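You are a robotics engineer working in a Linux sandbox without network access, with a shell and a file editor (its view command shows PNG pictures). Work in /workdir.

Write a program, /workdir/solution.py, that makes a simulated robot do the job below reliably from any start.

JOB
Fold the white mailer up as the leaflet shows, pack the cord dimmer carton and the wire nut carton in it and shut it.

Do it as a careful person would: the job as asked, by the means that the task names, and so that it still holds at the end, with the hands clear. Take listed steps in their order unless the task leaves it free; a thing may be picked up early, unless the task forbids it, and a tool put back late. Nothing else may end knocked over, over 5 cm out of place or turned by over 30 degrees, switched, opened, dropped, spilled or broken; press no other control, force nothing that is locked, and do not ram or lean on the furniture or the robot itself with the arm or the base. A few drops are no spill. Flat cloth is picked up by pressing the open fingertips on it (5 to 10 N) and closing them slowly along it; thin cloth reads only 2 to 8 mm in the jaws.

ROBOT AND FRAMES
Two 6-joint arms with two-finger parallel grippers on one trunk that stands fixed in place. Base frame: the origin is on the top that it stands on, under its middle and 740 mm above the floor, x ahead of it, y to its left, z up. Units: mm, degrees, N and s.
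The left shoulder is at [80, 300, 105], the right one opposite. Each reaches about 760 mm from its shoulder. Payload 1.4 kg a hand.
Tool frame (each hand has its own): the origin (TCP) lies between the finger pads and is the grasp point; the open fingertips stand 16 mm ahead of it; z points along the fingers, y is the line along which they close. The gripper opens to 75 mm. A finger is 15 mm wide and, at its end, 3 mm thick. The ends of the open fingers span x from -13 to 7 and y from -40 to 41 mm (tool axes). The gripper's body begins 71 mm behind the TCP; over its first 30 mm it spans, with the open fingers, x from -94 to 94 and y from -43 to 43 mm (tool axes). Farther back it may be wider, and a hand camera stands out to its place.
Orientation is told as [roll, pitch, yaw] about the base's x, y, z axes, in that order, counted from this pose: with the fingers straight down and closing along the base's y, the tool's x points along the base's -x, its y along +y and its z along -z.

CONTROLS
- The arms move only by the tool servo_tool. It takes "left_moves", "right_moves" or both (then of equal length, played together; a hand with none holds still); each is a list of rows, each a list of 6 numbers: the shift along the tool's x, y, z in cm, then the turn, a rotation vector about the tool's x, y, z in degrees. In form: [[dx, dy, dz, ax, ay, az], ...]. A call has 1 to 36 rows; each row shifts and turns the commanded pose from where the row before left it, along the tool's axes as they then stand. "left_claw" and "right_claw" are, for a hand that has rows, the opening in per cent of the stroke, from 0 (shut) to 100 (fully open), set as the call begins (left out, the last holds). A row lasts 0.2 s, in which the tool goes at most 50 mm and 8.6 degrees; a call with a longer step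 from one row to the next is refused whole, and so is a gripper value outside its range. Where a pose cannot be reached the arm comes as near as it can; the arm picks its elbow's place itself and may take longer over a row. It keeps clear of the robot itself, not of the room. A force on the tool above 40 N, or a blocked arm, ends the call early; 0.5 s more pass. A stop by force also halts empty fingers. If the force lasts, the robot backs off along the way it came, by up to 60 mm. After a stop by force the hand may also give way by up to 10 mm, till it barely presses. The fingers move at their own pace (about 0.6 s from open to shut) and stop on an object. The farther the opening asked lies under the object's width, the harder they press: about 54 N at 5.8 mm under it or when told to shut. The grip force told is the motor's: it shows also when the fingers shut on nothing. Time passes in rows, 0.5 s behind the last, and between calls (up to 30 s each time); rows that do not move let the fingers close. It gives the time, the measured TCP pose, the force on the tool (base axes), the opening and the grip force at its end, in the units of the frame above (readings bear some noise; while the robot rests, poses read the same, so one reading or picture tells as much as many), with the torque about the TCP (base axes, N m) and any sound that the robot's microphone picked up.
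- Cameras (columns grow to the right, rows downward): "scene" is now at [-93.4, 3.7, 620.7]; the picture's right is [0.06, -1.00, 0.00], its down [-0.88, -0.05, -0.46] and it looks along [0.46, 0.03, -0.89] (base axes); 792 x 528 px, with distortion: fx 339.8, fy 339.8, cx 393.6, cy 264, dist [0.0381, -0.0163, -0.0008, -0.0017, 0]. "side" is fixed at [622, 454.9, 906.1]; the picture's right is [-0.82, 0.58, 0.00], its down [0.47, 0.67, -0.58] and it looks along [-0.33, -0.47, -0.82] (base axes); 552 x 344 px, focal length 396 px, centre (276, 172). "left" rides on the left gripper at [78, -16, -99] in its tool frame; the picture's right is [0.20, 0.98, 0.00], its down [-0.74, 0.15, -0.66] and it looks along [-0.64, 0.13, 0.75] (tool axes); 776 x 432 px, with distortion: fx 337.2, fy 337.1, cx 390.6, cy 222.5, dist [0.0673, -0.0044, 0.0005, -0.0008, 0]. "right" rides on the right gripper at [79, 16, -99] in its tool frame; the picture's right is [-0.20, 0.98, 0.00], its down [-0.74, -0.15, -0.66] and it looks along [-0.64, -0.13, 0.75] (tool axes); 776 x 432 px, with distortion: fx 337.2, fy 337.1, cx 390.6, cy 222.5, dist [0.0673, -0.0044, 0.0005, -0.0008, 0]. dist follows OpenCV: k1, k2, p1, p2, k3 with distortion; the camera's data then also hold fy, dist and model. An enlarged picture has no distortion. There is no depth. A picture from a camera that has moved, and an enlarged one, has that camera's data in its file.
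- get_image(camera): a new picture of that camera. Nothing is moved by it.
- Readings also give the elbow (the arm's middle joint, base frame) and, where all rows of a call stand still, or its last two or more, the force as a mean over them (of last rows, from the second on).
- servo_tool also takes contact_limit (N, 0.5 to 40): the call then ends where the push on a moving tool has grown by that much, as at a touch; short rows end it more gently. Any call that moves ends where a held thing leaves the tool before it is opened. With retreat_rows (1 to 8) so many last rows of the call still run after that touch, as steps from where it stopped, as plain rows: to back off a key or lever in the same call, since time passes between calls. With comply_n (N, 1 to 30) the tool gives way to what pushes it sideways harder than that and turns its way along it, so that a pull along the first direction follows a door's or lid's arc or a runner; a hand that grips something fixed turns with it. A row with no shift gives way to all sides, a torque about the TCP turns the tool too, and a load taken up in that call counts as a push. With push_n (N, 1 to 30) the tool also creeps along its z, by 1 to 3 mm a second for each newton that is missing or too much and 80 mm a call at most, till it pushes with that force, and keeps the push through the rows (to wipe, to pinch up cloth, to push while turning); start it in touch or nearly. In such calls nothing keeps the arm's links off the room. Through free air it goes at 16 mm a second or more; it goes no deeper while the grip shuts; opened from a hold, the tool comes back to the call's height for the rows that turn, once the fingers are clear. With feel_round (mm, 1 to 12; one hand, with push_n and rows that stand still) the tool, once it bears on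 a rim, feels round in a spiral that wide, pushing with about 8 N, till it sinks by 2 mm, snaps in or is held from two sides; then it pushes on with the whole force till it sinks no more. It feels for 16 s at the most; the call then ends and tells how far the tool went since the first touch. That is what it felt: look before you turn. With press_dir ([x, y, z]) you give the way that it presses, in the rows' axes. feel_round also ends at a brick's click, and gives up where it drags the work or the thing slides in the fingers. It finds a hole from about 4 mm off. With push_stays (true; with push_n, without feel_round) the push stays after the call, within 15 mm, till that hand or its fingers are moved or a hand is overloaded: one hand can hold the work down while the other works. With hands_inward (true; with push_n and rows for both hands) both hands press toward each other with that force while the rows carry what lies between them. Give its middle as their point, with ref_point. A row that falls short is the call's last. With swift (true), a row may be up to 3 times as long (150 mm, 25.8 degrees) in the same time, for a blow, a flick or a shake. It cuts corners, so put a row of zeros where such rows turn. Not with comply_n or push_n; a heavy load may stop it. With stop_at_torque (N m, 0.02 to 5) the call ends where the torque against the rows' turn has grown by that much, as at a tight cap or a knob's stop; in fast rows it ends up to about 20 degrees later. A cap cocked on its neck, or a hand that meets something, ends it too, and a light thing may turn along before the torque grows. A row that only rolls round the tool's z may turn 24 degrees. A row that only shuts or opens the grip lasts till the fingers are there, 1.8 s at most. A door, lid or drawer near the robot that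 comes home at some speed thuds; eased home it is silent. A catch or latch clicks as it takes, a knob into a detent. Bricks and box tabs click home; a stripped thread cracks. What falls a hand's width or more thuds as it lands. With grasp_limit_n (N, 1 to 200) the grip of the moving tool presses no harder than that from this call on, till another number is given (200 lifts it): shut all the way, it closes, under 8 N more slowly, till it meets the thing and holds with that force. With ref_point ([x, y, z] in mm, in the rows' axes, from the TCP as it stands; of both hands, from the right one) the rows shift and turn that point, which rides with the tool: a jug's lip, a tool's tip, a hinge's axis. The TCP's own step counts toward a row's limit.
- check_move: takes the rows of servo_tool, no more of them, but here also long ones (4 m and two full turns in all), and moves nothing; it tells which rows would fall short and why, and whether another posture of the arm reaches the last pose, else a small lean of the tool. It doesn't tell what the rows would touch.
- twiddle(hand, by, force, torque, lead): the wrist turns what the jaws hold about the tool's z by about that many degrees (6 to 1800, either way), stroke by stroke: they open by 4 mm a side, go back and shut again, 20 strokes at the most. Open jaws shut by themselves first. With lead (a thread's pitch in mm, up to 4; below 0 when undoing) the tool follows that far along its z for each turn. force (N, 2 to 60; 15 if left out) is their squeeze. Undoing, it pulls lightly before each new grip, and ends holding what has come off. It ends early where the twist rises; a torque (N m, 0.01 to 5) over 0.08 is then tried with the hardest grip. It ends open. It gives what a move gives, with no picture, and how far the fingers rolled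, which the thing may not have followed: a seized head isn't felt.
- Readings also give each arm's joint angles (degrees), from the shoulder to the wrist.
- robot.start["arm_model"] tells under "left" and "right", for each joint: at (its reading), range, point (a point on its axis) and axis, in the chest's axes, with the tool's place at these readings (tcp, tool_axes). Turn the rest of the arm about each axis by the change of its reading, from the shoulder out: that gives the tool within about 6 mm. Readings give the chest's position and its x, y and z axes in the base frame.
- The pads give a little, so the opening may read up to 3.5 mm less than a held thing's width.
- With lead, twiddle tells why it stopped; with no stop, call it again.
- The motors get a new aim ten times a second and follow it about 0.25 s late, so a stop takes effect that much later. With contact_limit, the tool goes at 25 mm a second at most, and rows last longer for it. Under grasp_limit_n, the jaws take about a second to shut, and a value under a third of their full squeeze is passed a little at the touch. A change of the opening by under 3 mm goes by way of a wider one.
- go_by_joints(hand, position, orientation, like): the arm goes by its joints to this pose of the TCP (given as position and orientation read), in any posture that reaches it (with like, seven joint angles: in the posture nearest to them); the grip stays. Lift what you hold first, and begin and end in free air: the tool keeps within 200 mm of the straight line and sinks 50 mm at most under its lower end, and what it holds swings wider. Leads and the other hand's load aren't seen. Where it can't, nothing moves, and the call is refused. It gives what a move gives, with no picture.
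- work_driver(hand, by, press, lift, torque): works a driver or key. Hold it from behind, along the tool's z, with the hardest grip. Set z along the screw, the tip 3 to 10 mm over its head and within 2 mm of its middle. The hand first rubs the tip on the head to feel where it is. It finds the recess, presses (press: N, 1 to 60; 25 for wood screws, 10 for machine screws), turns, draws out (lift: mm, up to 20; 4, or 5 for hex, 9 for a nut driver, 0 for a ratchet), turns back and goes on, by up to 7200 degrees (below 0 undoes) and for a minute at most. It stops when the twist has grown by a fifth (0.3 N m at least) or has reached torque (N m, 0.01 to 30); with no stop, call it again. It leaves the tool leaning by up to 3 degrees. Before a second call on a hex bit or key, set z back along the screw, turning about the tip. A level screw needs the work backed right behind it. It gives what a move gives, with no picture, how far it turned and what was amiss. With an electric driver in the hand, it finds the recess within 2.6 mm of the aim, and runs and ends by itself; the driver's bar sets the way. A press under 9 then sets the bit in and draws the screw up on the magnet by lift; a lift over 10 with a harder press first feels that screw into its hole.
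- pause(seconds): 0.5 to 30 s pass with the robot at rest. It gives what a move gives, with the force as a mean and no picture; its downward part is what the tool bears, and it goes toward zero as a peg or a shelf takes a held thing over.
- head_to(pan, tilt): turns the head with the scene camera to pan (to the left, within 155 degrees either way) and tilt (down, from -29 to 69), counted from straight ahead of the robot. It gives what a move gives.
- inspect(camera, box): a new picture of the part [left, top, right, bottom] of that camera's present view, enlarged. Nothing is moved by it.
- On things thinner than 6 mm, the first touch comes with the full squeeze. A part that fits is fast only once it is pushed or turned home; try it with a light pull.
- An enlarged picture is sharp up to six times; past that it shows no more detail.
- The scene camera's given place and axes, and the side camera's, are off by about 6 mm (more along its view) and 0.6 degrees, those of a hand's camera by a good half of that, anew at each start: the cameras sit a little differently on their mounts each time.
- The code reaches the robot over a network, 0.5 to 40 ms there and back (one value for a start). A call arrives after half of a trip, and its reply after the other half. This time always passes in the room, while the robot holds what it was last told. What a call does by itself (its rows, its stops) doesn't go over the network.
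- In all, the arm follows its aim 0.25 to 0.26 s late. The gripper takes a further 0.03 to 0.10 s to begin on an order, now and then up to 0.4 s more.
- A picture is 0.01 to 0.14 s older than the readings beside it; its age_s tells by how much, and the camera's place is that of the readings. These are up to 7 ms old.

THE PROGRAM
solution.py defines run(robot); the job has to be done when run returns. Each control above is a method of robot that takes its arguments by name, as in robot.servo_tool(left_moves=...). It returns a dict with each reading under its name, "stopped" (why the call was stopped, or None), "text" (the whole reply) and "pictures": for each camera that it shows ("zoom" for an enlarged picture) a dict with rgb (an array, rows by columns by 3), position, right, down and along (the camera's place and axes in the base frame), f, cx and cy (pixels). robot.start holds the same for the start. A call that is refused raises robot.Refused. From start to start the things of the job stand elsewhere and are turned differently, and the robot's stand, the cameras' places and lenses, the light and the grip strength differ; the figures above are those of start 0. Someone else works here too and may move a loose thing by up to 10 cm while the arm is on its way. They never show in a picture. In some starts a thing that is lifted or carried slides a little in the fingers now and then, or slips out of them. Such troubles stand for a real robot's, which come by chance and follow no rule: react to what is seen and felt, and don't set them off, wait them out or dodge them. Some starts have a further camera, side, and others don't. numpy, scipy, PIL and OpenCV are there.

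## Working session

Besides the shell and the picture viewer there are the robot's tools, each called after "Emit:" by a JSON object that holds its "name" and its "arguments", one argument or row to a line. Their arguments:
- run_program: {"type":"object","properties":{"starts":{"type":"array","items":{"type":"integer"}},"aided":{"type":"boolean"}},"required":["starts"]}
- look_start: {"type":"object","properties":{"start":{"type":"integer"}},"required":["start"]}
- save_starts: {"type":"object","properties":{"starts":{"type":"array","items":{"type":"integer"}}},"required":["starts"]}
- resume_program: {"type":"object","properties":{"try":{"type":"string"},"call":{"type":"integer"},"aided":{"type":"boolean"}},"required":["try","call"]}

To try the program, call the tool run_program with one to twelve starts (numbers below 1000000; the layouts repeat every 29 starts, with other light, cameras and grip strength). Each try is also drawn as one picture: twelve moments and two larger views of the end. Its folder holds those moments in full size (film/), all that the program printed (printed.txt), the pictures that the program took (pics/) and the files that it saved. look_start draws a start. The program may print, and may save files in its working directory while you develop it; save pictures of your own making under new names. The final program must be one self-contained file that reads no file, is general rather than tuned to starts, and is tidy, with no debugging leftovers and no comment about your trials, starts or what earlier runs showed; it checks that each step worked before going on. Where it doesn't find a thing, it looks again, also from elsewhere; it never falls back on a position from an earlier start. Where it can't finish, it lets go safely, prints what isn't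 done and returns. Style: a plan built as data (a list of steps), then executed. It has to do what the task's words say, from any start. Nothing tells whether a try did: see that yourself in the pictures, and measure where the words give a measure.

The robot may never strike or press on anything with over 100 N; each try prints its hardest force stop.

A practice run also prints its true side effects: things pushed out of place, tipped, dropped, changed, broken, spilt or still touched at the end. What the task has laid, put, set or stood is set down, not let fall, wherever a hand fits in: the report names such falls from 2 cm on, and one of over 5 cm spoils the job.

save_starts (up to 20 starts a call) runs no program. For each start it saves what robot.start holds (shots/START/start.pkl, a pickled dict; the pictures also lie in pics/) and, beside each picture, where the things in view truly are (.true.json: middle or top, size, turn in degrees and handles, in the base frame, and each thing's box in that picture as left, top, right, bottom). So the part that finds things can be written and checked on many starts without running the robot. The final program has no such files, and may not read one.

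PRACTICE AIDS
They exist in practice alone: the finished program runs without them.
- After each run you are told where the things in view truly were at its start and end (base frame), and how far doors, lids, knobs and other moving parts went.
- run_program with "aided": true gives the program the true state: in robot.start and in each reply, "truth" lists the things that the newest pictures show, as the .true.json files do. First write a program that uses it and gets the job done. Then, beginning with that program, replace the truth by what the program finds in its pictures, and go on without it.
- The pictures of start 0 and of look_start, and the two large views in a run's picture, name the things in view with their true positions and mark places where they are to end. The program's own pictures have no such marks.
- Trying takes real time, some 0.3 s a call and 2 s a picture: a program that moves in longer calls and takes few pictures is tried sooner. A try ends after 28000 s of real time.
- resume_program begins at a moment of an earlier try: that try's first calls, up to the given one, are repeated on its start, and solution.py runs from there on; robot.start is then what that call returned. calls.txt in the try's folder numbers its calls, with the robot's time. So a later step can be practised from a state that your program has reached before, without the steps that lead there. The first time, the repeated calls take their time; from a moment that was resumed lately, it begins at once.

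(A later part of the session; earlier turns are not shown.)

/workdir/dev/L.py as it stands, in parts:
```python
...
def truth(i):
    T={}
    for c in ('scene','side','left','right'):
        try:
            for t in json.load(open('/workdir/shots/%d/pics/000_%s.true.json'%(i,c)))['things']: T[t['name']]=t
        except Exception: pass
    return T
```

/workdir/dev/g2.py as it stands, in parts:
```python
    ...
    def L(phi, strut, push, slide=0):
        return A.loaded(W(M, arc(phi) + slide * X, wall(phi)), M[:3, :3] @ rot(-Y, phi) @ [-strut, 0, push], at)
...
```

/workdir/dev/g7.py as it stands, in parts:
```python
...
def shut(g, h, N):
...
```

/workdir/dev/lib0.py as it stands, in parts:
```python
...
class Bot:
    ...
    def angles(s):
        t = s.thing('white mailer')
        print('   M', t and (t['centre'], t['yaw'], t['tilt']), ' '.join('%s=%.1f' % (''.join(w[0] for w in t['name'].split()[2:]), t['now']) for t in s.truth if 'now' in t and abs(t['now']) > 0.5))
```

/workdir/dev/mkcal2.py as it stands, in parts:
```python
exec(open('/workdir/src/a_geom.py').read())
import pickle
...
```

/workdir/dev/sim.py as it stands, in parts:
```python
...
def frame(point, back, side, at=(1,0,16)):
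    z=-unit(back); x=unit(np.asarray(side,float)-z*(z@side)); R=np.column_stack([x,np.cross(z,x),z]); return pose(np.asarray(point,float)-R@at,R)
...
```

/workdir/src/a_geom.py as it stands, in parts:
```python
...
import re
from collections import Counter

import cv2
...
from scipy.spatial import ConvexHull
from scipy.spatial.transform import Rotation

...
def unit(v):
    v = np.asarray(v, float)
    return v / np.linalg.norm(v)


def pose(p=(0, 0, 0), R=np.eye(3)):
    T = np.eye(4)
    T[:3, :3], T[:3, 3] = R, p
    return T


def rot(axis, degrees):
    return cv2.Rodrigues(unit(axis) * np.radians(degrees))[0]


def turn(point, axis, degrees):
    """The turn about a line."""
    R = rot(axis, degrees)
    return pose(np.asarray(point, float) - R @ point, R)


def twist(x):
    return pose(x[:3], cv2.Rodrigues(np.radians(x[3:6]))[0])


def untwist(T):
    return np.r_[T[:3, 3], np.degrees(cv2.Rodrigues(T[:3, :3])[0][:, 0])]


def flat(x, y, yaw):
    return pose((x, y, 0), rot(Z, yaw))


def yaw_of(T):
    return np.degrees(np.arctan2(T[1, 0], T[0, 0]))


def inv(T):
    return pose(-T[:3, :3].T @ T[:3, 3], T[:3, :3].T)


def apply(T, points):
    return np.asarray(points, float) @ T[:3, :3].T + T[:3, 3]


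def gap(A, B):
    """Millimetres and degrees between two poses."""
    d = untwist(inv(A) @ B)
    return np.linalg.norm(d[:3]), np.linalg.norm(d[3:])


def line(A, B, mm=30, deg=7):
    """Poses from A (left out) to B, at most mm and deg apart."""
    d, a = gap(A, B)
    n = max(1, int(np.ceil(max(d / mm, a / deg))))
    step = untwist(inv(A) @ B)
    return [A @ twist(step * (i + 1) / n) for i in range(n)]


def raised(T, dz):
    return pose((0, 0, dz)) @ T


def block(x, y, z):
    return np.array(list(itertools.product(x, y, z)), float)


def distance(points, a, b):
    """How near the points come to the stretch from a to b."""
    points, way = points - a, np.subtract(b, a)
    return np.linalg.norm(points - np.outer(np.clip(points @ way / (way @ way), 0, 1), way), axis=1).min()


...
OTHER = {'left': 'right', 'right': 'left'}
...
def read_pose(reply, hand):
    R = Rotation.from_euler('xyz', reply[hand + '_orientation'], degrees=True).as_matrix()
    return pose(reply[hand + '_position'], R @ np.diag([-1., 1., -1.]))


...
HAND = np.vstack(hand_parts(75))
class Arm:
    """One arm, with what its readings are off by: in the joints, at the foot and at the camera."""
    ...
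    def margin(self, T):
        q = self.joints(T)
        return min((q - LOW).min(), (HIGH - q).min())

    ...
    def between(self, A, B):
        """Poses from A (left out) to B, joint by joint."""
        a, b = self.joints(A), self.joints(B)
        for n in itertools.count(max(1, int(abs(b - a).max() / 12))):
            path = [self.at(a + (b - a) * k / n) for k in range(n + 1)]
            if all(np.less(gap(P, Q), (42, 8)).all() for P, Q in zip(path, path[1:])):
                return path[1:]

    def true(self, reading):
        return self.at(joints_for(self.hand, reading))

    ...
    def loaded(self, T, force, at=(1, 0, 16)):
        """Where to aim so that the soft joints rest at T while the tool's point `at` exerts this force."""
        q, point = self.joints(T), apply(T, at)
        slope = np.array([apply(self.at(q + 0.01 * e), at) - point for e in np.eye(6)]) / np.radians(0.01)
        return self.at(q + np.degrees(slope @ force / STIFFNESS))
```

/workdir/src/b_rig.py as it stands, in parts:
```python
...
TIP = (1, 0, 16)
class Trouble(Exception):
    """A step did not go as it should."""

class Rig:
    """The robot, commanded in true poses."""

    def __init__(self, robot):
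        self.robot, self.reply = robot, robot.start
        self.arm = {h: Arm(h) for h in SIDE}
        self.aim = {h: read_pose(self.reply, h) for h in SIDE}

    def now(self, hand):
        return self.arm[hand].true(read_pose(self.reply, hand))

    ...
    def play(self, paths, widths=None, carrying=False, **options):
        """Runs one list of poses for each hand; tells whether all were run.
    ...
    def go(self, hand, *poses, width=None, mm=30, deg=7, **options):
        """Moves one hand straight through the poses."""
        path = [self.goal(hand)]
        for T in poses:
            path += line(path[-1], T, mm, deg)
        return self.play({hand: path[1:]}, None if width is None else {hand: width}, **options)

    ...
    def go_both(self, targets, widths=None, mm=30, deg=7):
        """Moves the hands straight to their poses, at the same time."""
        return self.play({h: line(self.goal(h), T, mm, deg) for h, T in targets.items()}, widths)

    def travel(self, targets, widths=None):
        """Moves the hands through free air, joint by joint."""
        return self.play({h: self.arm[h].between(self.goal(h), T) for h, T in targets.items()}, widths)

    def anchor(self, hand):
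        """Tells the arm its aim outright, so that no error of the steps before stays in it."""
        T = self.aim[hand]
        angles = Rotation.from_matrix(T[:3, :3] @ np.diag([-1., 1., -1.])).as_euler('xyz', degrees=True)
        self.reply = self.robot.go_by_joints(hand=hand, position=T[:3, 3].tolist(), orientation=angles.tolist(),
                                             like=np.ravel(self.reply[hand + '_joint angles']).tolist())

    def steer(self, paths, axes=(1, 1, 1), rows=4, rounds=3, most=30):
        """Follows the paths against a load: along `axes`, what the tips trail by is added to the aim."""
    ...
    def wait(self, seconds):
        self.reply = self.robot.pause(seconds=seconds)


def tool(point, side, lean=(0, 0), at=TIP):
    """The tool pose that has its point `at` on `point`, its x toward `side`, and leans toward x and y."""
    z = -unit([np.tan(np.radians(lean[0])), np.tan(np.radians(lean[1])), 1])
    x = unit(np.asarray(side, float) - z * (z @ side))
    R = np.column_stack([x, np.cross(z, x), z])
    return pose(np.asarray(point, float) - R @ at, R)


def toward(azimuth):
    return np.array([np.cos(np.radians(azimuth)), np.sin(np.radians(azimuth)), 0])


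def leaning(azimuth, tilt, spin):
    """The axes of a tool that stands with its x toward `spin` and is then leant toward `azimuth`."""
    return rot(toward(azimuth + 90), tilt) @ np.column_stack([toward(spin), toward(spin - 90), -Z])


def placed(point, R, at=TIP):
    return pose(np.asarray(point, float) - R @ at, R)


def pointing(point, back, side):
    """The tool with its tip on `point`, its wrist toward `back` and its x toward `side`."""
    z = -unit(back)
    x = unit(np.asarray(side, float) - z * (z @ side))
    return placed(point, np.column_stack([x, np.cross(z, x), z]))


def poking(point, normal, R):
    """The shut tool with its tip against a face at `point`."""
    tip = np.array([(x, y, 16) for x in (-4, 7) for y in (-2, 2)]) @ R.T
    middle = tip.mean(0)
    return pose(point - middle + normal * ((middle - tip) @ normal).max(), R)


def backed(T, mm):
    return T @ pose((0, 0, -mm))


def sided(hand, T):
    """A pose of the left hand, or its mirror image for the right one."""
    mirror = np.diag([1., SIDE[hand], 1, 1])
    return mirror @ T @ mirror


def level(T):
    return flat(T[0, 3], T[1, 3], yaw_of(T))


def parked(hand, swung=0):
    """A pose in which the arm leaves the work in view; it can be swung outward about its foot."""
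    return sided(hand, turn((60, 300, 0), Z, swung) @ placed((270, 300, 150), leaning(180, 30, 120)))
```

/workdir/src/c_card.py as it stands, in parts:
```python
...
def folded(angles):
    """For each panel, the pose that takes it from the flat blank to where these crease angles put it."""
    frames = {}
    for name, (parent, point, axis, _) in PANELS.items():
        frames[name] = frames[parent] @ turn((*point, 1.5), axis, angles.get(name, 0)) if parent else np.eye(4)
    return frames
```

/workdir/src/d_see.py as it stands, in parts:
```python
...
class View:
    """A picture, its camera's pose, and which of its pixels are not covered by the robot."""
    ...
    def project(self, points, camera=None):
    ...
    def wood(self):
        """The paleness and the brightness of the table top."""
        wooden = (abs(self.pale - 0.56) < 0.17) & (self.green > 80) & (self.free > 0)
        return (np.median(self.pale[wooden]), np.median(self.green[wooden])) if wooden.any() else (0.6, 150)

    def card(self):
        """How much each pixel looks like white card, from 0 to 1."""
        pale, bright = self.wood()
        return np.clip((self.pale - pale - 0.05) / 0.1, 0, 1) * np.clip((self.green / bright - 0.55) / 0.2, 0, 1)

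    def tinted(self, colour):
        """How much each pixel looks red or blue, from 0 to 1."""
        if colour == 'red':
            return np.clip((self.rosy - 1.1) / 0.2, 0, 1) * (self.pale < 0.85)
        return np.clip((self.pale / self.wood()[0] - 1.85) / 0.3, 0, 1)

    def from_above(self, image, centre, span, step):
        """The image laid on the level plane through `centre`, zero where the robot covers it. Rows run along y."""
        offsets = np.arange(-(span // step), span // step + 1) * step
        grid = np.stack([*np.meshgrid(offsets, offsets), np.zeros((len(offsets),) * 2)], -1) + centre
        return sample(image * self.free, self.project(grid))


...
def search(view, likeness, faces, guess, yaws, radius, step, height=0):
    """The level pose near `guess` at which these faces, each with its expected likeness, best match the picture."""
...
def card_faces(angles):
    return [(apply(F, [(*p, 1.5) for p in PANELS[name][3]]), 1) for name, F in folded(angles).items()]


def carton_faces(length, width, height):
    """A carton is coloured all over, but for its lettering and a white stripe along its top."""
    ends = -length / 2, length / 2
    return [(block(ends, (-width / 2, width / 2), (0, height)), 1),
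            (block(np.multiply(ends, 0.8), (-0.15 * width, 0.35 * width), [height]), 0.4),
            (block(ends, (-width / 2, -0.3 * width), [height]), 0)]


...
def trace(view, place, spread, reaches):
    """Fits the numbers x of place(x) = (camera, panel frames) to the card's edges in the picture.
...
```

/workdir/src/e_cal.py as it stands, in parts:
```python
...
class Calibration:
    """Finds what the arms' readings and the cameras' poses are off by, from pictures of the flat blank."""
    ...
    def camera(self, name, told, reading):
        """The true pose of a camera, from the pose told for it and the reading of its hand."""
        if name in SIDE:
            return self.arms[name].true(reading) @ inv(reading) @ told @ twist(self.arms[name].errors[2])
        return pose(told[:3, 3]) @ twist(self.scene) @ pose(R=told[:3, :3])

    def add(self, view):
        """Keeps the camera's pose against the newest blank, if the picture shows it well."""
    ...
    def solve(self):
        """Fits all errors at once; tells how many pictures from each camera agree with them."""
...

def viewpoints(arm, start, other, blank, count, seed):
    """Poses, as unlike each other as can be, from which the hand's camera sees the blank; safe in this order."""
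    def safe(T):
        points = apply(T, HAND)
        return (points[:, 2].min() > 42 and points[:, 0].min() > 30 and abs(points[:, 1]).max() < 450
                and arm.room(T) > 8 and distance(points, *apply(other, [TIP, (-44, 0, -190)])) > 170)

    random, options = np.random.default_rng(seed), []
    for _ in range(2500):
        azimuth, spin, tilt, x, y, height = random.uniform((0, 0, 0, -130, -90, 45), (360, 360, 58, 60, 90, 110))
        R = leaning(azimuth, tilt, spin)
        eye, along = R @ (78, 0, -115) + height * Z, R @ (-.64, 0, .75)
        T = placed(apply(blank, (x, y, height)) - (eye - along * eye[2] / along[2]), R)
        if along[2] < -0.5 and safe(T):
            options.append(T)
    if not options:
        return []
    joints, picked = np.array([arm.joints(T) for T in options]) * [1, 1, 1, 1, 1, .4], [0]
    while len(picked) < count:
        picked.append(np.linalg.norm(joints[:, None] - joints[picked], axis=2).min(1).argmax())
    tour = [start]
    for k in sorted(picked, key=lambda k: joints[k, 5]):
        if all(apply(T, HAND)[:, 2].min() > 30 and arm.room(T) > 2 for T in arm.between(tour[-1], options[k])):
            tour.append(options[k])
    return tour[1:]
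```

```bash
cd /workdir && cat > src/f_job.py <<'E'


# ---------------------------------------------------------------- the robot at its work

Carton = namedtuple('Carton', 'colour size level')
CARTONS = {'cord dimmer carton': Carton('blue', (110, 50, 18), 3), 'wire nut carton': Carton('red', (75, 48, 18), 21)}
HALF_TURN = flat(0, 0, 180)
MAP_CENTRE, MAP_SPAN, MAP_STEP = np.array([150, 0, 0]), 750, 5


def map_cells(points):
    """The columns and rows of these points in the map of the table."""
    return np.round((np.asarray(points)[..., :2] - MAP_CENTRE[:2] + MAP_SPAN) / MAP_STEP).astype('i4')


class Job(Rig):
    """The robot, with what it knows of the mailer, the cartons and the free table top."""

    def __init__(self, robot):
        super().__init__(robot)
        self.calibration = Calibration(self.arm)
        self.box, self.angles = flat(250, 50, 0), Counter()
        self.table = np.zeros((2 * MAP_SPAN // MAP_STEP + 1,) * 2, bool)
        self.wide = None

    def on(self, hand, T):
        """A pose for the left hand at the turned box, or its mirror image for the right one, in the base frame."""
        return self.box @ HALF_TURN @ sided(hand, T)

    def frames(self, box=None, angles=None):
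        return np.array([(self.box if box is None else box) @ F for F in folded(angles or self.angles).values()])

    def reach(self, targets, widths=None, **options):
        """Moves the hands through free air, where need be by way of their parking poses."""
        paths = {}
        for hand, T in targets.items():
            routes = [[self.goal(hand)] + [parked(hand, swung) for swung in by] + [T] for by in ((), (0,), (45,), (45, 0))]
            routes = [sum(map(self.arm[hand].between, stops, stops[1:]), []) for stops in routes]
            paths[hand] = next((route for route in routes if self.arm[hand].passes(route)), None)
            if not paths[hand]:
                raise Trouble('the %s hand finds no free way' % hand)
        return self.play(paths, widths, **options)

    def park(self, swung=0):
        away = {h: parked(h, swung) for h in SIDE if gap(self.goal(h), parked(h, swung))[0] > 15}
        if away:
            self.reach(away)
        for hand in SIDE:
            if np.greater(gap(read_pose(self.reply, hand), self.aim[hand]), (4, 1.2)).any():
                self.anchor(hand)

    def withdraw(self):
        """Lets go of whatever card is held and takes the hands away from the work."""
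        for hand in SIDE:
            T = self.now(hand)
            if T[2, 3] < 140:
                self.go(hand, T, width=max(self.width(hand) + 8, 26), grasp_limit_n=200)
                ways = [backed(T, 70), raised(backed(T, 35), 40), raised(T, 60), backed(T, 35)]
                self.go(hand, next((way for way in ways if self.arm[hand].margin(way) > 1), T), mm=15)
        self.park()

    def view(self, camera='scene', points=None):
        """A new picture; one of the scene is enlarged on the points, if any are given."""
        if points is None:
            picture = self.robot.get_image(camera=camera)['pictures'][camera]
        else:
            uv, size = self.wide.project(points), np.array(self.wide.rgb.shape[1::-1])
            half = min((np.ptp(uv, axis=0) / size).max() + 0.05, 0.98) * size / 2
            middle = np.clip((uv.min(0) + uv.max(0)) / 2, half, size - half)
            box = np.r_[middle - half, middle + half].astype(int).tolist()
            picture = self.robot.inspect(camera=camera, box=box)['pictures']['zoom']
        view = View(picture, self.reply, camera)
        view.pose = self.calibration.camera(*view.sight)
        if camera == 'scene' and points is None:
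            self.wide = view
            self.table |= view.from_above(view.bare(), MAP_CENTRE, MAP_SPAN, MAP_STEP) > 0.5
        return view

    def close_view(self):
        return self.view(points=np.vstack([apply(self.box, points) for points, _ in card_faces(self.angles)]))

    def find_box(self):
        """Searches the whole picture for the mailer; tells whether it is there."""
        view = self.view()
        score, box = search(view, view.card(), card_faces(self.angles), flat(250, 50, 0), range(0, 360, 6), 380, 6)
        if score > 0.4:
            self.box = box
        return score > 0.4

    def measure(self, view, creases=()):
        """Fits the mailer's pose and these creases to the picture; tells what share of its edges is then seen."""
        def state(x):
            return self.box @ flat(*x[:3]), {**self.angles, **{c: self.angles[c] + d for c, d in zip(creases, x[3:])}}

        x, _, _, on_edge = trace(view, lambda x: (view.pose, self.frames(*state(x))), [10, 10, 4] + [8] * len(creases),
                                 (24, 12, 6, 3, 2))
        share = on_edge.sum() / (len(on_edge) + 10)
        if share > 0.5:
            self.box, self.angles = state(x)[0], Counter(state(x)[1])
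        return share

    def look(self, expected=()):
        """Finds how the mailer lies and how far its creases are folded."""
        dict.update(self.angles, expected)
        if self.measure(self.close_view(), list(expected)) > 0.5:
            return
        for swung in (0, 45):
            self.park(swung)
            if self.find_box() and self.measure(self.close_view(), list(expected)) > 0.5:
                return
        raise Trouble('the mailer is not seen')

    def confirm(self):
        """Makes sure, just before touching it, that the mailer still lies where it was seen."""

    def spot(self, view, name, guess, radius):
        """The pose of a carton near `guess`, if the picture shows it there."""
        likeness, faces, top = view.tinted(CARTONS[name].colour), carton_faces(*CARTONS[name].size), guess[2, 3] + 12
        _, place = search(view, likeness, faces, guess, range(0, 360, 15), radius, 4, top)
        score, place = search(view, likeness, faces, place, range(-12, 13, 2), 9, 1.5, top)
        return place if score > 0.15 else None

    def find_carton(self, name):
        """Looks for a carton on the table: from the head, with the arms here and there, then from the hands."""
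        everywhere = flat(*MAP_CENTRE[:2], 0), 720
        for swung in (0, 45):
            self.park(swung)
            place = self.spot(self.view(), name, *everywhere)
            if place is not None:
                return place
        for hand, swung in itertools.product(SIDE, (40, 10, -20)):
            self.reach({hand: sided(hand, turn((60, 300, 0), Z, swung) @ tool((370, 300, 125), X))})
            place = self.spot(self.view(hand), name, *everywhere)
            if place is not None:
                return place
        raise Trouble('the %s is not seen' % name)
E
cat > src/g_ready.py <<'E'


# ---------------------------------------------------------------- getting ready

WORK = flat(280, 0, 30)


def find_blank(job):
    for pan, tilt in ((0, 62), (35, 55), (-35, 55)):
        job.reply = job.robot.head_to(pan=pan, tilt=tilt)
        if job.find_box():
            break
    else:
        raise Trouble('the flat mailer is not seen')
    if gap(job.box, WORK)[0] > 340 or gap(job.box, WORK)[1] > 100:
        raise Stuck('the mailer does not lie where both hands can work on it')
    if pan:
        job.reply = job.robot.head_to(pan=0, tilt=62)
    for hand in SIDE:
        job.anchor(hand)
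    job.park(45)
    job.view()


def calibrate(job, count):
    """Takes pictures of the blank until `count` from each hand agree, and fits the robot's errors to them."""
    calibration = job.calibration
    job.park(45)
    job.look()
    calibration.blanks.append([*job.box[:2, 3], yaw_of(job.box)])
    calibration.add(job.close_view())
    agree = calibration.solve()
    for hand in SIDE:
        kept, blank = len(calibration.sightings), flat(*calibration.blanks[-1])
        for T in viewpoints(job.arm[hand], blank, count + 2 - agree[hand], len(calibration.blanks)):
            job.travel({hand: T})
            calibration.add(job.view(hand))
        job.park(45)
        job.box = blank
        job.look()
        if np.greater(gap(job.box, blank), (4, 1.2)).any():
            del calibration.sightings[kept:]
            raise Trouble('the mailer was moved')
        agree = calibration.solve()
    job.wide.pose = calibration.camera(*job.wide.sight)
    if min(agree[hand] for hand in SIDE) < 0.6 * count or not agree['scene']:
        raise Trouble('too few pictures agree')


def grasps(arm, place, leans=(0,)):
    """The roomiest way to take a carton across its width, with that room; upright, if there is room for that."""
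    options = []
    for lean, s in itertools.product(leans, (1, -1)):
        T = place @ tool((0, 0, 5), s * X, (-s * lean, 0))
        room = min(arm.room(T), arm.room(raised(T, 55)))
        options.append((min(room, 12 - lean / 6) + room / 1000, room, T))
    return max(options, key=lambda option: option[0])[1:]


def take(job, name, place, leans=(0,)):
    """Grips a carton, after a look from close by. Gives the hand and its pose against the carton."""
    hand = 'left' if place[1, 3] > 0 else 'right'
    for _ in range(4):
        T = grasps(job.arm[hand], place, leans)[1]
        job.reach({hand: raised(T, 55)}, {hand: 75}, grasp_limit_n=200)
        place = job.spot(job.view(hand), name, place, 130)
        if place is None:
            raise Trouble('the %s is gone' % name)
        G = grasps(job.arm[hand], place, leans)[1]
        if np.less(gap(T, G), (15, 15)).all():
            job.go(hand, raised(G, 35), G, mm=20)
            job.grip(hand, 0, 22)
            if abs(job.width(hand) - CARTONS[name].size[1]) < 5:
                return hand, inv(place) @ G
            break
    raise Trouble('the %s is not in the fingers' % name)


def let_go(job, hand, rise):
    job.grip(hand, job.width(hand) + 8)
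    job.go(hand, raised(job.goal(hand), rise))


def needed_room(job):
    """For each cell of the table's map, how far it is from where the blank or a hand will pass."""
    free = np.ones(job.table.shape, 'u1')
    for K in [job.box] + line(job.box, WORK, 15, 4):
        for points, _ in card_faces({}):
            cv2.fillConvexPoly(free, map_cells(apply(K, points)), 0)
    cv2.circle(free, map_cells((300, 0)).tolist(), 228 // MAP_STEP, 0, -1)
    cv2.rectangle(free, *map_cells([(245, -370), (400, 370)]).tolist(), 0, -1)
    return cv2.distanceTransform(free, cv2.DIST_L2, 5) * MAP_STEP


def clear_away(job, name):
    """Moves a carton aside if it lies in the way of the folding, or where it cannot be taken upright."""
    def least(distances, place):
        return distances[tuple(np.clip(map_cells(apply(place, outline)), 0, len(distances) - 1).T[::-1])].min()

    length, width, _ = CARTONS[name].size
    outline = block(np.linspace(-length, length, 5) / 2, np.linspace(-width, width, 3) / 2, [0])
    needed, place = needed_room(job), job.find_carton(name)
    arm = job.arm['left' if place[1, 3] > 0 else 'right']
    if least(needed, place) > 12 and grasps(arm, place)[0] > 8:
        return
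    job.park(0)
    job.view()
    bare = job.table.astype('u1')
    cv2.circle(bare, map_cells(place[:3, 3]).tolist(), int(length / 2 + 25) // MAP_STEP, 1, -1)
    bare = cv2.distanceTransform(bare, cv2.DIST_L2, 5) * MAP_STEP
    spots = []
    for x, y, yaw in itertools.product(range(-30, 320, 15), range(120, 560, 15), range(0, 180, 30)):
        spot = flat(x, y * SIDE[arm.hand], yaw)
        merit = min(least(needed, spot), 35) + min(least(bare, spot), 35) - gap(place, spot)[0] / 20
        if least(needed, spot) > 15 and least(bare, spot) > 12:
            spots.append((merit, spot))
    spots = [spot for _, spot in sorted(spots, key=lambda s: -s[0])[:300] if grasps(arm, spot)[0] > 12]
    if not spots:
        raise Trouble('there is no free place for the %s' % name)
    hand, grip = take(job, name, place, (0, 12, 24))
    goal = max((spots[0] @ K @ grip for K in (np.eye(4), HALF_TURN)), key=arm.room)
    if not (job.go(hand, raised(job.goal(hand), 16), carrying=True)
            and job.play({hand: arm.along(job.goal(hand), raised(goal, 16))}, carrying=True)):
        raise Trouble('the %s slipped' % name)
    job.go(hand, raised(goal, -1), mm=8, carrying=True)
    let_go(job, hand, 55)


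def press_points(job, path):
    """For both hands, a pose on the blank that has room all along its path."""
    stages, options = path[::max(1, len(path) // 3)] + path[-1:], {}
    for hand, arm in job.arm.items():
        options[hand] = []
        for point, spin in itertools.product(((0, 118), (0, 180), (82, 108), (85, 55), (-85, 108), (-85, 55), (-170, 55)),
                                             range(0, 360, 30)):
            T = sided(hand, tool((*point, 3), toward(spin)))
            room = min(arm.room(P) for P in [K @ T for K in stages] + [raised(K @ T, 50) for K in (path[0], path[-1])])
            if room > 0 and (path[-1] @ T)[0, 3] < 345:
                options[hand].append((min(room, 25) - abs(spin - 180) / 40 - abs(point[0]) / 40, T))
    pairs = [(a + b, {'left': A, 'right': B}) for (a, A), (b, B) in itertools.product(*options.values())
             if cdist(apply(A, HAND), apply(B, HAND)).min() > 100 and gap(A, B)[0] > 200]
    if not pairs:
        raise Trouble('the hands cannot both reach the blank')
    return max(pairs, key=lambda pair: pair[0])[1]


def draw_blank(job):
    """Draws the blank under both hands' fingertips to where it is folded."""
    for _ in range(3):
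        job.look()
        if np.less(gap(job.box, WORK), (14, 5)).all():
            return
        path = [job.box] + line(job.box, WORK, 12, 3)
        holds = press_points(job, path)
        job.reach({h: raised(job.box @ T, 50) for h, T in holds.items()}, {h: 30 for h in SIDE})
        job.confirm()
        job.go_both({h: raised(job.box @ T, -3.5) for h, T in holds.items()}, mm=20)
        job.steer({h: [raised(K @ T, -3.5) for K in path[1:]] for h, T in holds.items()}, (1, 1, 0))
        job.go_both({h: raised(WORK @ T, -3.5) for h, T in holds.items()})
        job.go_both({h: raised(WORK @ T, 50) for h, T in holds.items()})
        job.box = WORK
        job.park(45)
    raise Trouble('the blank does not follow the fingers')
E
cat > src/h_fold.py <<'E'


# ---------------------------------------------------------------- front wall and back wall

CREASE = np.array([51.5, 0, 1.5])
CORNER_GRIP = pointing((86.5, 66, 1.5), toward(30), toward(120))
MIDDLE_GRIP = pointing((86.5, -25, 1.5), toward(0), toward(-90))
TURNED = flat(285, 0, 180)


def front_wall(angle):
    return folded({'front': angle})['front']


def pinch(job, hand, what):
    job.grip(hand, 0)
    if not 1 < job.width(hand) < 4.5:
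        raise Trouble('the %s is not in the fingers' % what)


def release(job, hand, width=30, back=60):
    job.grip(hand, width, rows=2)
    job.go(hand, backed(job.goal(hand), back))


def break_front_edge(job):
    """Squeezes the flat front wall between crease and edge and rolls it up, so that its edge stays off the table."""
    def at(angle, width, depth, x=44):
        return job.box @ tool((x, 40, 3 - depth), Y, (-angle, 0), (1, -width / 2, 16))

    job.reach({'left': at(-2.5, 75, -50)}, {'left': 75})
    job.confirm()
    job.go('left', at(-2.5, 75, -8), at(-2.5, 75, 0), at(-2.5, 75, 14))
    job.grip('left', 45, 13, 1)
    width = job.width('left')
    x = apply(inv(job.box) @ job.now('left'), (1, -width / 2, 16))[0]
    if width < 55:
        raise Trouble('the finger missed the edge of the front wall')
    job.go('left', at(13, width, 14, x), deg=3)
    job.wait(5)
    job.go('left', at(6.5, job.width('left'), 12, x), deg=4)
    job.go('left', at(6.5, 75, 10, x), width=75, grasp_limit_n=200)
    job.go('left', at(5, 75, -2, x), at(0, 75, -50, x))


def take_front_wall(job):
    """Wedges a finger under the front wall, pinches it and folds it up, while the other hand holds the blank."""
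    def wedge(x, z):
        return job.box @ placed((x, 70, z), (front_wall(40) @ CORNER_GRIP)[:3, :3], (7, 18, 16))

    def wall(angle):
        return job.box @ front_wall(angle) @ CORNER_GRIP

    hold, first = job.box @ placed((-175, -110, 3), leaning(240, 8, 150)), max(job.angles['front'], 40)
    if job.angles['front'] < 25:
        job.reach({'right': raised(hold, 50), 'left': wedge(126, 40)}, {'right': 10, 'left': 30})
        job.confirm()
        job.go_both({'right': raised(hold, -8), 'left': wedge(124, -0.5)})
        job.go('left', wedge(106, -0.5), mm=5)
    else:
        job.reach({'left': backed(wall(first), 45)}, {'left': 50})
        job.confirm()
    job.go('left', wall(first), mm=6)
    pinch(job, 'left', 'front wall')
    job.play({'left': [raised(wall(a), -4) for a in np.linspace(first + 5, 80, 6)]})
    if job.angles['front'] < 25:
        job.go('right', raised(hold, 60))
    return inv(job.box @ front_wall(80)) @ job.now('left')


def raise_walls(job):
    """With the back wall held flat, swings the floor over onto it by the front wall, and back again."""
    def carrying(box, swing, angle, slide=0):
        return box @ pose(apply(turn(CREASE * [-1, 1, 1], -Y, swing), CREASE) - CREASE + slide * X) @ front_wall(angle) @ grip

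    def wall_at(swing):
        return np.interp(swing, (0, 50, 85, 120, 141), (80, 72, 76, 98, 114))

    def swung(swing, strut, push, slide):
        force = job.box[:3, :3] @ rot(-Y, swing) @ (-strut, 0, push)
        return job.arm['left'].loaded(carrying(job.box, swing, wall_at(swing), slide), force, apply(inv(grip), CREASE + 60 * Y))

    grip = take_front_wall(job)
    job.play({'left': [carrying(K, 0, 80) for K in line(job.box, flat(322, -5, -4), 12, 4)]})
    job.box = level(job.now('left') @ inv(carrying(np.eye(4), 0, 80)))
    hold = job.box @ placed((-94, -64, 3), leaning(221, 40, 292))
    job.travel({'right': raised(hold, 60)}, {'right': 0})
    job.go('right', hold)
    job.go('right', job.arm['right'].loaded(hold, -18 * Z))
    job.play({'left': [swung(a, 4 + a / 60, 1 + a / 50, -6) for a in np.linspace(6, 117, 19)]})
    job.go('right', hold, backed(hold, 55), pose((0, -45, 125)) @ backed(hold, 55), parked('right'))
    job.play({'left': [swung(a, 5, 4, -4) for a in np.linspace(122, 141, 4)]})
    job.wait(9)
    job.play({'left': [swung(a, 5, 1, 4) for a in np.linspace(135, 100, 6)]
              + [swung(a, 5, -1.5, 8) for a in np.linspace(95, 55, 8)]})
    shift = untwist(inv(job.box) @ flat(305, -10, 0))
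    job.play({'left': [carrying(job.box @ twist(shift * k / 9), a, wall_at(a)) for k, a in enumerate(np.linspace(48, 0, 9), 1)]})
    job.box = job.box @ twist(shift)
    job.play({'left': [raised(carrying(job.box, 0, a), -4) for a in np.linspace(85, 120, 6)]})
    job.wait(7)
    job.go('left', carrying(job.box, 0, 75))
    release(job, 'left', 40, 50)


def slide_box(job, hand, grip, path, look=True):
    """Pinches the front wall and slides the box along the path."""
    T = job.box @ front_wall(job.angles['front']) @ grip
    job.reach({hand: backed(T, 50)}, {hand: 40})
    if look:
        job.confirm()
    job.go(hand, T)
    pinch(job, hand, 'front wall')
    grip = inv(job.box) @ job.now(hand)
    job.play({hand: [K @ grip for K in path]})
    job.box = level(job.now(hand) @ inv(grip))
    release(job, hand, 40, 60)


def turn_box(job):
    """Turns the box so that its front wall faces the robot; also brings it back if it has strayed."""
    far = -60 < yaw_of(job.box) < 100
    if far:
        slide_box(job, 'left', CORNER_GRIP, line(job.box, flat(300, 0, 116), 12, 7.2))
    if np.greater(gap(job.box, TURNED), (16, 5)).any():
        slide_box(job, 'left', MIDDLE_GRIP, line(job.box, TURNED, 12, 6), not far)


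# ---------------------------------------------------------------- ears
# From here on, poses are given for the left hand at the turned box; Job.on mirrors them for the right one.

def panel(name, angles):
    return HALF_TURN @ folded(angles)[name]


@contextmanager
def side_held(job, hand, approach, width):
    """Holds the flat side panel down with the other hand, while this one begins at `approach`."""
    other = OTHER[hand]
    hold = job.on(other, placed((0, 180, 3), leaning(90, 20, 90)))
    job.reach({other: backed(hold, 70), hand: approach}, {other: 66, hand: width})
    job.confirm()
    job.go(other, hold)
    job.go(other, job.arm[other].loaded(hold, -22 * Z))
    yield
    job.go(other, hold, backed(hold, 70))


def stand_front_wall(job):
    """Pushes the front wall far inward, so that it springs back to upright."""
    def at(angle, off=0):
        F = panel('front', {'front': angle})
        R = leaning(150, np.interp(angle, (70, 120), (34, 16)), 95)
        return job.on('left', poking(apply(F, (103.5, -35, -off)), F[:3, 2], R))

    first = job.angles['front']
    with side_held(job, 'left', raised(at(first, 18), 50), 0):
        job.go('left', at(first, 18), *[at(a) for a in np.linspace(first, 140, 9)])
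        for force, angle in ((12, 146), (20, 150)):
            inward = (job.box @ front_wall(angle))[:3, 2]
            job.go('left', job.arm['left'].loaded(at(angle), force * unit(inward - 0.5 * Z)))
        job.wait(11)
        job.go('left', *[at(a) for a in np.linspace(142, 85, 7)], at(85, 12), raised(at(85, 12), 50))


def fold_back_ear(job, hand):
    """Pushes the ear round low down, where the wall does not give way."""
    def at(angle, off=0):
        F = panel('left back ear', {'back': job.angles['back'], 'left back ear': angle})
        u = np.clip((angle - 15) / 130, 0, 1)
        R = leaning(*[np.interp(angle, (10, 65, 145), v) for v in ((93, 120, 172), (56, 54, 36), (182, 215, 90))])
        point = apply(F, (-63.5 - 8 * u, u - 123, 0)) - off * unit(F[:3, 2] * [1, 1, 0])
        return job.on(hand, poking(point, F[:3, 2], R))

    first = job.angles[hand + ' back ear']
    with side_held(job, hand, backed(at(first, 24), 60), 0):
        job.go(hand, at(first, 24))
        job.go(hand, *[at(a) for a in np.linspace(first, 135, 16)], mm=9, deg=8.4)
        job.wait(9)
        job.go(hand, *[at(a) for a in np.linspace(127, 110, 4)], deg=8.4)
        job.go(hand, raised(at(110), 75))


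def fold_front_ear(job, hand):
    """Pinches the ear and folds it far round."""
    def at(angle):
        grip = pointing((85.5, -118, 1.5), toward(-8), toward(82))
        F = panel('left front ear', {'front': min(job.angles['front'], 85), 'left front ear': angle})
        return job.on(hand, F @ turn(apply(grip, TIP), -X, max(18 - angle, 0)) @ grip)

    first = job.angles[hand + ' front ear']
    with side_held(job, hand, backed(at(first), 60), 48):
        job.go(hand, at(first))
        job.play({hand: [at(a) for a in np.linspace(first, max(first, 18), 7)]}, {hand: 0})
        job.play({hand: [at(a) for a in np.linspace(max(first, 18) + 7, 149, 17)]})
        job.wait(8)
        job.go(hand, *[at(a) for a in np.linspace(142, 115, 5)])
        release(job, hand, 26)


# ---------------------------------------------------------------- side walls
# The worker's knots: how far out and how high its inner fingertip is, its lean outward and toward the robot, its x.

RAISE = [(194, 25, 55, 5, -12), (183, 50, 55, 10, -12), (167, 75, 52, 15, -12), (150, 93, 48, 20, -12),
         (131, 106, 42, 25, -12), (110, 113, 36, 28, -12), (88, 116, 30, 30, -12), (68, 112, 24, 32, -12)]
OVER = [(54, 102, 20, 35, -8), (46, 86, 17, 37, -4), (46, 68, 15, 38, 0)]
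DOWN = [(44, 54, 10, 40, 4), (42, 40, 5, 41, 8), (41, 22, 0, 41, 9)]


def roll_side(job, hand):
    """Raises a side panel, rolls it over the ears and squeezes its tab into the slot.
    The other hand, on the lid, tips the box to let a finger under, then holds it down with the back wall upright."""
    def worker(out, z, lean_out, lean_in, x, width=0):
        return job.on(hand, placed((x, out, z), rot(X, -lean_out) @ leaning(180, lean_in, 180), (1, -width / 2, 16)))

    def holder(angle):
        return job.on(other, panel('back', {'back': angle}) @ pointing((-156.5, -66, 1.5), toward(250), toward(340)))

    def on_top(z):
        return job.on(hand, placed((0, 84, z), leaning(180, 18, 90), (1.5, 0, 16)))

    other, lean = OTHER[hand], job.angles['back']
    near, upright = backed(holder(lean), 68), holder(max(lean, 84))
    tipped = job.on(hand, turn((0, -88, 0), X, 5)) @ inv(job.on(hand, np.eye(4))) @ upright
    job.reach({other: turn(apply(near, TIP), Z, 10 * SIDE[other]) @ near, hand: worker(250, 60, 55, 0, -12)},
              {other: 50, hand: 0})
    job.confirm()
    job.go_both({other: holder(lean), hand: worker(240, 6, 55, 0, -12)})
    pinch(job, other, 'lid')
    job.go(other, upright, raised(tipped, 3))
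    job.go(hand, worker(197, 5, 55, 0, -12), mm=10)
    job.go(other, upright, job.arm[other].loaded(upright, -18 * Z), mm=10)
    job.go(hand, *[worker(*k) for k in RAISE], mm=12)
    job.go(hand, worker(*RAISE[-1], 50), width=50, mm=9)
    job.go(hand, *[worker(*k, 50) for k in OVER], mm=12)
    job.go(other, job.arm[other].loaded(holder(91), -12 * Z + 2.5 * job.box[:3, 0]))
    job.go(hand, *[worker(*k, 50) for k in DOWN], mm=12)
    job.go(hand, worker(59, 20, 0, 41, 9, 32), width=32, mm=8)
    job.go(hand, worker(80, 21, 0, 39, 9, 10), width=0)
    job.grip(hand, 0, 8, 2)
    job.go(hand, worker(80, 10, 0, 39, 9, 10), mm=3)
    job.go(hand, worker(80, 14, 0, 39, 9, 10), width=30, grasp_limit_n=200)
    job.go(hand, backed(job.goal(hand), 80))
    job.go(hand, on_top(100), width=0)
    job.go(hand, on_top(69), on_top(66), job.arm[hand].loaded(on_top(66), -22 * Z))
    job.go(other, holder(90), holder(83), mm=6)
    job.grip(other, 44)
    job.go(other, backed(holder(85), 73))
    job.go(hand, on_top(66), on_top(100))
E
cat > src/i_shut.py <<'E'


# ---------------------------------------------------------------- packing

def pack(job, name):
    """Carries a carton low over the table, lifts it over the side wall and sets it down inside."""
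    hand, _ = take(job, name, job.find_carton(name))
    level_z = CARTONS[name].level
    inside, over, beside, low = (job.on(hand, tool(point, Y)) for point in (
        (-2, 0, level_z + 5), (-12, 0, 87), (-12, 250, 87), (-12, 250, 30)))
    if not (job.go(hand, raised(job.goal(hand), 25), carrying=True)
            and job.play({hand: job.arm[hand].along(job.goal(hand), low)}, carrying=True)):
        raise Trouble('the %s slipped' % name)
    job.confirm()
    if not job.go(hand, beside, over, raised(inside, 45 - level_z), carrying=True):
        raise Trouble('the %s slipped' % name)
    job.go(hand, raised(inside, -1), mm=12, carrying=True)
    job.grip(hand, job.width(hand) + 6)
    job.go(hand, raised(inside, 45 - level_z), over, beside)


# ---------------------------------------------------------------- the lid

def fold_wings(job):
    """Creases both wings, each hand holding the lid for the other, then squeezes them flat against the lid."""
    def wing(hand, angle):
        F = panel('left wing', {'back': lean, 'left wing': angle})
        return job.on(hand, F @ pointing((-172.5, -105, 1.5), toward(237), toward(327)))

    def astride(hand, y):
        return job.on(hand, panel('back', {'back': lean}) @ pointing((-172.5, -y, 1.5), toward(252), toward(342)))

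    def both(poses, width=None):
        job.play({h: poses(h) for h in SIDE}, None if width is None else dict.fromkeys(SIDE, width))

    lean = job.angles['back']
    job.reach({h: backed(wing(h, 0), 45) for h in SIDE}, dict.fromkeys(SIDE, 36))
    job.confirm()
    job.go_both({h: wing(h, 0) for h in SIDE})
    both(lambda h: [wing(h, 0)] * 3, 0)
    both(lambda h: [wing(h, a) for a in np.linspace(6, 45, 7)])
    for hand in SIDE:
        job.play({hand: [wing(hand, a) for a in np.linspace(52, 107, 9)]})
        job.wait(6)
        job.play({hand: [wing(hand, a) for a in np.linspace(100, 45, 9)]})
    job.go_both({h: wing(h, 52) for h in SIDE})
    both(lambda h: [wing(h, 52)] * 2, 30)
    job.go_both({h: backed(wing(h, 52), 50) for h in SIDE})
    job.travel({h: astride(h, 135) for h in SIDE}, dict.fromkeys(SIDE, 75))
    job.go_both({h: astride(h, 52) for h in SIDE}, mm=10)
    both(lambda h: [astride(h, 52)] * 3, 0)
    both(lambda h: line(astride(h, 52), astride(h, 135), 10), 22)


@contextmanager
def wall_held(job, approach, width):
    """Holds the box down by its right side wall, while the left hand begins at `approach`."""
    def at(y, z):
        return job.on('right', placed((0, y, z), leaning(90, 35, 180), (1.5, 1.5, 16)))

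    job.reach({'right': at(111, 95), 'left': approach}, {'right': 0, 'left': width})
    job.confirm()
    job.go('right', at(86, 70), at(86, 66))
    job.go('right', job.arm['right'].loaded(at(86, 66), -24 * Z))
    yield
    job.go('right', at(86, 66), at(111, 95))


def fold_flap(job):
    """Bends the lid's crease once and folds the flap only so far that it stays springy and holds the lid."""
    def at(lid, flap):
        F = panel('flap', {'back': job.angles['back'], 'lid': lid, 'flap': flap})
        return job.on('left', F @ pointing((-245.6, -48, 1.5), toward(240), toward(330)))

    first = at(job.angles['lid'], job.angles['flap'])
    with wall_held(job, backed(first, 50), 36):
        job.go('left', first)
        pinch(job, 'left', 'flap')
        job.go('left', at(15, 3), at(30, 8), deg=5)
        job.go('left', at(28, 28), at(18, 50), at(8, 70), at(3, 85), deg=6)
        job.go('left', at(5, 60), at(9, 42))
        release(job, 'left', 30, 50)


TUCK = ((14, 46, 27), (25, 60, 22), (35, 80, 20), (45, 95, 17), (55, 104, 17), (64, 108, 17), (71, 104, 17))


def shut_lid(job):
    """Draws the lid down by its flap, tucks the flap in behind the front wall and presses the lid home."""
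    def on_flap(lid, flap, tilt, along=36, off=0):
        F = panel('flap', {'back': job.angles['back'], 'lid': lid, 'flap': flap})
        return job.on('left', placed(apply(F, (-213.6 - along, -35, -off)), leaning(180, tilt, 90), (1, -25, 16)))

    def on_lid(lid, tilt):
        F = panel('lid', {'back': job.angles['back'], 'lid': lid})
        return job.on('left', placed(apply(F, (-174.5, -35, 0)), leaning(180, tilt, 90), (1, 25, 16)))

    behind = on_flap(job.angles['lid'], job.angles['flap'], 35, 40, 16)
    with wall_held(job, pose(-100 * job.box[:3, 1]) @ behind, 50):
        job.go('left', behind)
        for knot in ((job.angles['lid'], job.angles['flap'], 32),) + TUCK:
            job.go('left', on_flap(*knot), mm=9)
            if gap(job.now('left'), on_flap(*knot))[0] > 16:
                raise Trouble('the lid catches')
        job.go('left', on_lid(71, 17), on_lid(76, 5), on_lid(85, -3), on_lid(96, -5), mm=6)
        job.go('left', job.arm['left'].loaded(on_lid(96, -5), -8 * Z, (1, 25, 16)))
        job.wait(9)
        job.go('left', on_lid(96, -5), raised(on_lid(96, -5), 25), mm=5)
        job.go('left', raised(on_lid(96, 10), 60))
E
cat > src/j_plan.py <<'E'


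# ---------------------------------------------------------------- the plan

# `creases` tells for each crease that the step changes its expected angle and the least one that will do.
Step = namedtuple('Step', 'what action arguments creases', defaults=((), {}))
PLAN = [
    Step('find the flat mailer', find_blank),
    Step('check the arms against the cameras', calibrate, (5,)),
    *[Step('make room by the ' + name, clear_away, (name,)) for name in CARTONS],
    Step('draw the blank between the hands', draw_blank),
    Step('check the arms at the place of work', calibrate, (12,)),
    Step('break the crease of the front wall', break_front_edge, (), {'front': (5, 2)}),
    Step('raise the front wall and the back wall', raise_walls, (), {'front': (68, 50), 'back': (69, 58)}),
    Step('turn the box round', turn_box, (), {'front': (70, 50), 'back': (69, 58)}),
    Step('stand the front wall upright', stand_front_wall, (),
         {'front': (88, 83), 'left front ear': (-15, -40), 'right front ear': (-15, -40)}),
    *[Step('fold the %s %s ear in' % (hand, wall), action, (hand,), {'%s %s ear' % (hand, wall): (87, 81)})
      for hand in SIDE for wall, action in (('back', fold_back_ear), ('front', fold_front_ear))],
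    *[Step('roll the %s side wall in' % hand, roll_side, (hand,),
           {hand + ' outer': (90, 82), hand + ' top': (90, 75), hand + ' inner': (89, 75), 'back': (84, 78)}) for hand in SIDE],
    *[Step('pack the ' + name, pack, (name,)) for name in CARTONS],
    Step('fold the wings of the lid', fold_wings, (), {'left wing': (92, 85), 'right wing': (92, 85)}),
    Step('fold the flap', fold_flap, (), {'lid': (5, -5), 'flap': (40, 25)}),
    Step('shut the lid', shut_lid, (), {'lid': (92, 80), 'flap': (88, 70), 'back': (91, 80)})]
ATTEMPTS = 3


def perform(job, step):
    """Does one step and sees that it worked; after a trouble it lets go, looks again and begins it anew."""
    for attempt in range(1, ATTEMPTS + 1):
        try:
            step.action(job, *step.arguments)
            if step.creases:
                job.park()
                job.look({crease: expected for crease, (expected, _) in step.creases.items()})
            for crease, (_, least) in step.creases.items():
                if job.angles[crease] < least:
                    raise Trouble('the %s stands at only %.0f degrees' % (crease, job.angles[crease]))
            return
        except (Trouble, job.robot.Refused) as trouble:
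            if attempt == ATTEMPTS:
                raise Stuck(trouble)
            print('%s: %s; trying again' % (step.what, trouble))
            job.withdraw()
            job.look({crease: job.angles[crease] for crease in step.creases})


def run(robot):
    job = Job(robot)
    for number, step in enumerate(PLAN):
        try:
            perform(job, step)
        except (Stuck, Trouble, robot.Refused) as trouble:
            print('Stopped: %s.\nNot done: %s.' % (trouble, '; '.join(s.what for s in PLAN[number:])))
            return
    print('The mailer is folded, packed and shut.')
E
python3 - <<'E'
s=open('src/a_geom.py').read()
s=s.replace("from collections import Counter\n","from collections import Counter, namedtuple\nfrom contextlib import contextmanager\n")
s=s.replace("from scipy.spatial.transform import","from scipy.spatial.distance import cdist\nfrom scipy.spatial.transform import")
s=s.replace("""    def true(self, reading):""","""    def along(self, A, B):
        \"\"\"Poses from A (left out) to B that keep the hand's height and its lean, on a curve round the arm's foot.\"\"\"
        path, (a, b) = self.between(A, B), (apply(T, TIP)[2] for T in (A, B))
        return [raised(T, a + (b - a) * k / len(path) - apply(T, TIP)[2]) for k, T in enumerate(path, 1)]

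    def passes(self, path):
        \"\"\"Whether the hand keeps as clear of the table and the robot on this path as at its ends.\"\"\"
        clear = np.array([(apply(T, HAND)[:, 2].min(), self.room(T)) for T in path])
        return (clear.min(0) >= np.minimum(np.minimum(clear[0], clear[-1]) - 6, (30, 0))).all()

    def true(self, reading):""")
open('src/a_geom.py','w').write(s)
s=open('src/b_rig.py').read()
s=s.replace('''class Rig:''','''class Stuck(Exception):
    """The job cannot go on."""


class Rig:''')
open('src/b_rig.py','w').write(s)
s=open('src/d_see.py').read()
s=s.replace("""    def tinted(""","""    def bare(self):
        \"\"\"Which pixels show the bare table top.\"\"\"
        return (abs(self.pale - self.wood()[0]) < 0.16) & (abs(self.rosy - 0.92) < 0.16) & (self.green > 45)

    def tinted(""")
open('src/d_see.py','w').write(s)
s=open('src/e_cal.py').read()
i=s.index('def viewpoints')
s=s[:i]+'''def viewpoints(arm, blank, count, seed):
    """A round of poses, as unlike each other as can be, from which the hand's camera sees the blank."""
    def safe(T, height=42, room=8):
        points = apply(T, HAND)
        return (points[:, 2].min() > height and points[:, 0].min() > 20 and points[:, 1].max() < 560 - 100 * (height > 40)
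                and arm.room(T) > room and distance(points, *apply(other, [TIP, (-44, 0, -190)])) > 150)

    random, options = np.random.default_rng(seed), []
    home, other = parked(arm.hand, 45), parked(OTHER[arm.hand], 45)
    for _ in range(2500):
        azimuth, spin, tilt, x, y, height = random.uniform((0, 0, 0, -130, -90, 45), (360, 360, 58, 90, 90, 110))
        R = leaning(azimuth, tilt, spin)
        eye, along = R @ (78, 0, -115) + height * Z, R @ (-.64, 0, .75)
        T = placed(apply(blank, (x, y, height)) - (eye - along * eye[2] / along[2]), R)
        if along[2] < -0.5 and safe(T):
            options.append(T)
    joints = np.array([arm.joints(T) for T in [home] + options]) * [1, 1, 1, 1, 1, .4]
    tour, novelty = [home, home], np.linalg.norm(joints[1:] - joints[0], axis=1)
    while len(tour) < count + 2 and novelty.max(initial=0) > 0:
        k = novelty.argmax()
        T, novelty[k] = options[k], 0
        legs = [arm.between(A, T) + arm.between(T, B) for A, B in zip(tour, tour[1:])]
        detours = [len(leg) - len(arm.between(A, B)) for leg, A, B in zip(legs, tour, tour[1:])]
        fits = (i for i in np.argsort(detours)[:2] if all(safe(P, 30, 0) for P in legs[i]))
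        for i in itertools.islice(fits, 1):
            tour.insert(i + 1, T)
            novelty = np.minimum(novelty, np.linalg.norm(joints[1:] - joints[k + 1], axis=1))
    return tour[1:-1]
'''
open('src/e_cal.py','w').write(s)
E
sed -i 's/\[a-f\]_/[a-j]_/' dev/L.py
cat > dev/v4.py <<'E'
exec(open('/workdir/dev/L.py').read())
for i in (0,1,6,10,19,20,22,28,-1):
    t=truth(max(i,0))['white mailer']; B=flat(*t['centre'][:2],t['yaw']-90) if i>=0 else WORK
    for h in SIDE:
        t0=time.time(); a=Arm(h); V=viewpoints(a,B,7,0); t0=time.time()-t0
        P=[parked(h,45)]+V+[parked(h,45)]; path=[T for A,B_ in zip(P,P[1:]) for T in a.between(A,B_)]
        print(i,h,len(V),'%.1fs'%t0,'rows',len(path),'low %.0f room %.0f'%(min(apply(T,HAND)[:,2].min() for T in path),min(a.room(T) for T in path)),np.ptp([a.joints(T) for T in V],axis=0).round())
print(apply(parked('left',45),HAND).min(0),apply(parked('left',45),HAND).max(0))
E
python3 dev/v4.py
```

```text
0 left 7 2.3s rows 90 low 44 room 11 [ 67.  71.  74.  63.  89. 194.]
0 right 7 1.9s rows 91 low 45 room 8 [ 35.  72.  91.  69. 101. 216.]
1 left 7 2.5s rows 87 low 47 room 10 [ 76.  70.  90.  67. 102. 208.]
1 right 7 3.1s rows 99 low 47 room 8 [ 60.  96.  89.  80.  91. 218.]
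6 left 7 3.8s rows 91 low 51 room 6 [ 79.  88.  59.  32.  86. 217.]
6 right 7 2.1s rows 80 low 46 room 9 [ 29.  60. 113.  97.  66. 193.]
10 left 7 6.0s rows 91 low 41 room 4 [108.  76.  56.  32. 105. 207.]
10 right 7 3.0s rows 89 low 45 room 9 [ 29.  42.  88.  94. 100. 191.]
19 left 7 3.5s rows 78 low 50 room 7 [ 45.  76.  69.  40.  74. 196.]
19 right 7 2.5s rows 83 low 53 room 9 [ 46.  73.  88.  72.  71. 190.]
20 left 7 4.4s rows 85 low 44 room 2 [129.  64.  62.  36.  73. 203.]
20 right 7 3.6s rows 93 low 44 room 9 [ 42.  46.  78.  66.  70. 201.]
22 left 7 3.9s rows 87 low 44 room 8 [ 42.  79.  98.  55.  78. 216.]
22 right 7 3.0s rows 83 low 36 room 10 [ 52.  72.  63.  49.  86. 213.]
28 left 7 4.1s rows 91 low 36 room 10 [106.  88.  65.  46.  79. 206.]
28 right 7 3.1s rows 89 low 38 room 8 [ 28.  57. 102.  95.  66. 202.]
-1 left 7 2.4s rows 83 low 42 room 8 [ 75. 113. 100.  83. 114. 203.]
-1 right 7 2.1s rows 87 low 35 room 9 [ 61.  94.  82.  67.  89. 209.]
[ 55.69 323.22 131.4 ] [282.65 485.24 365.15]
```

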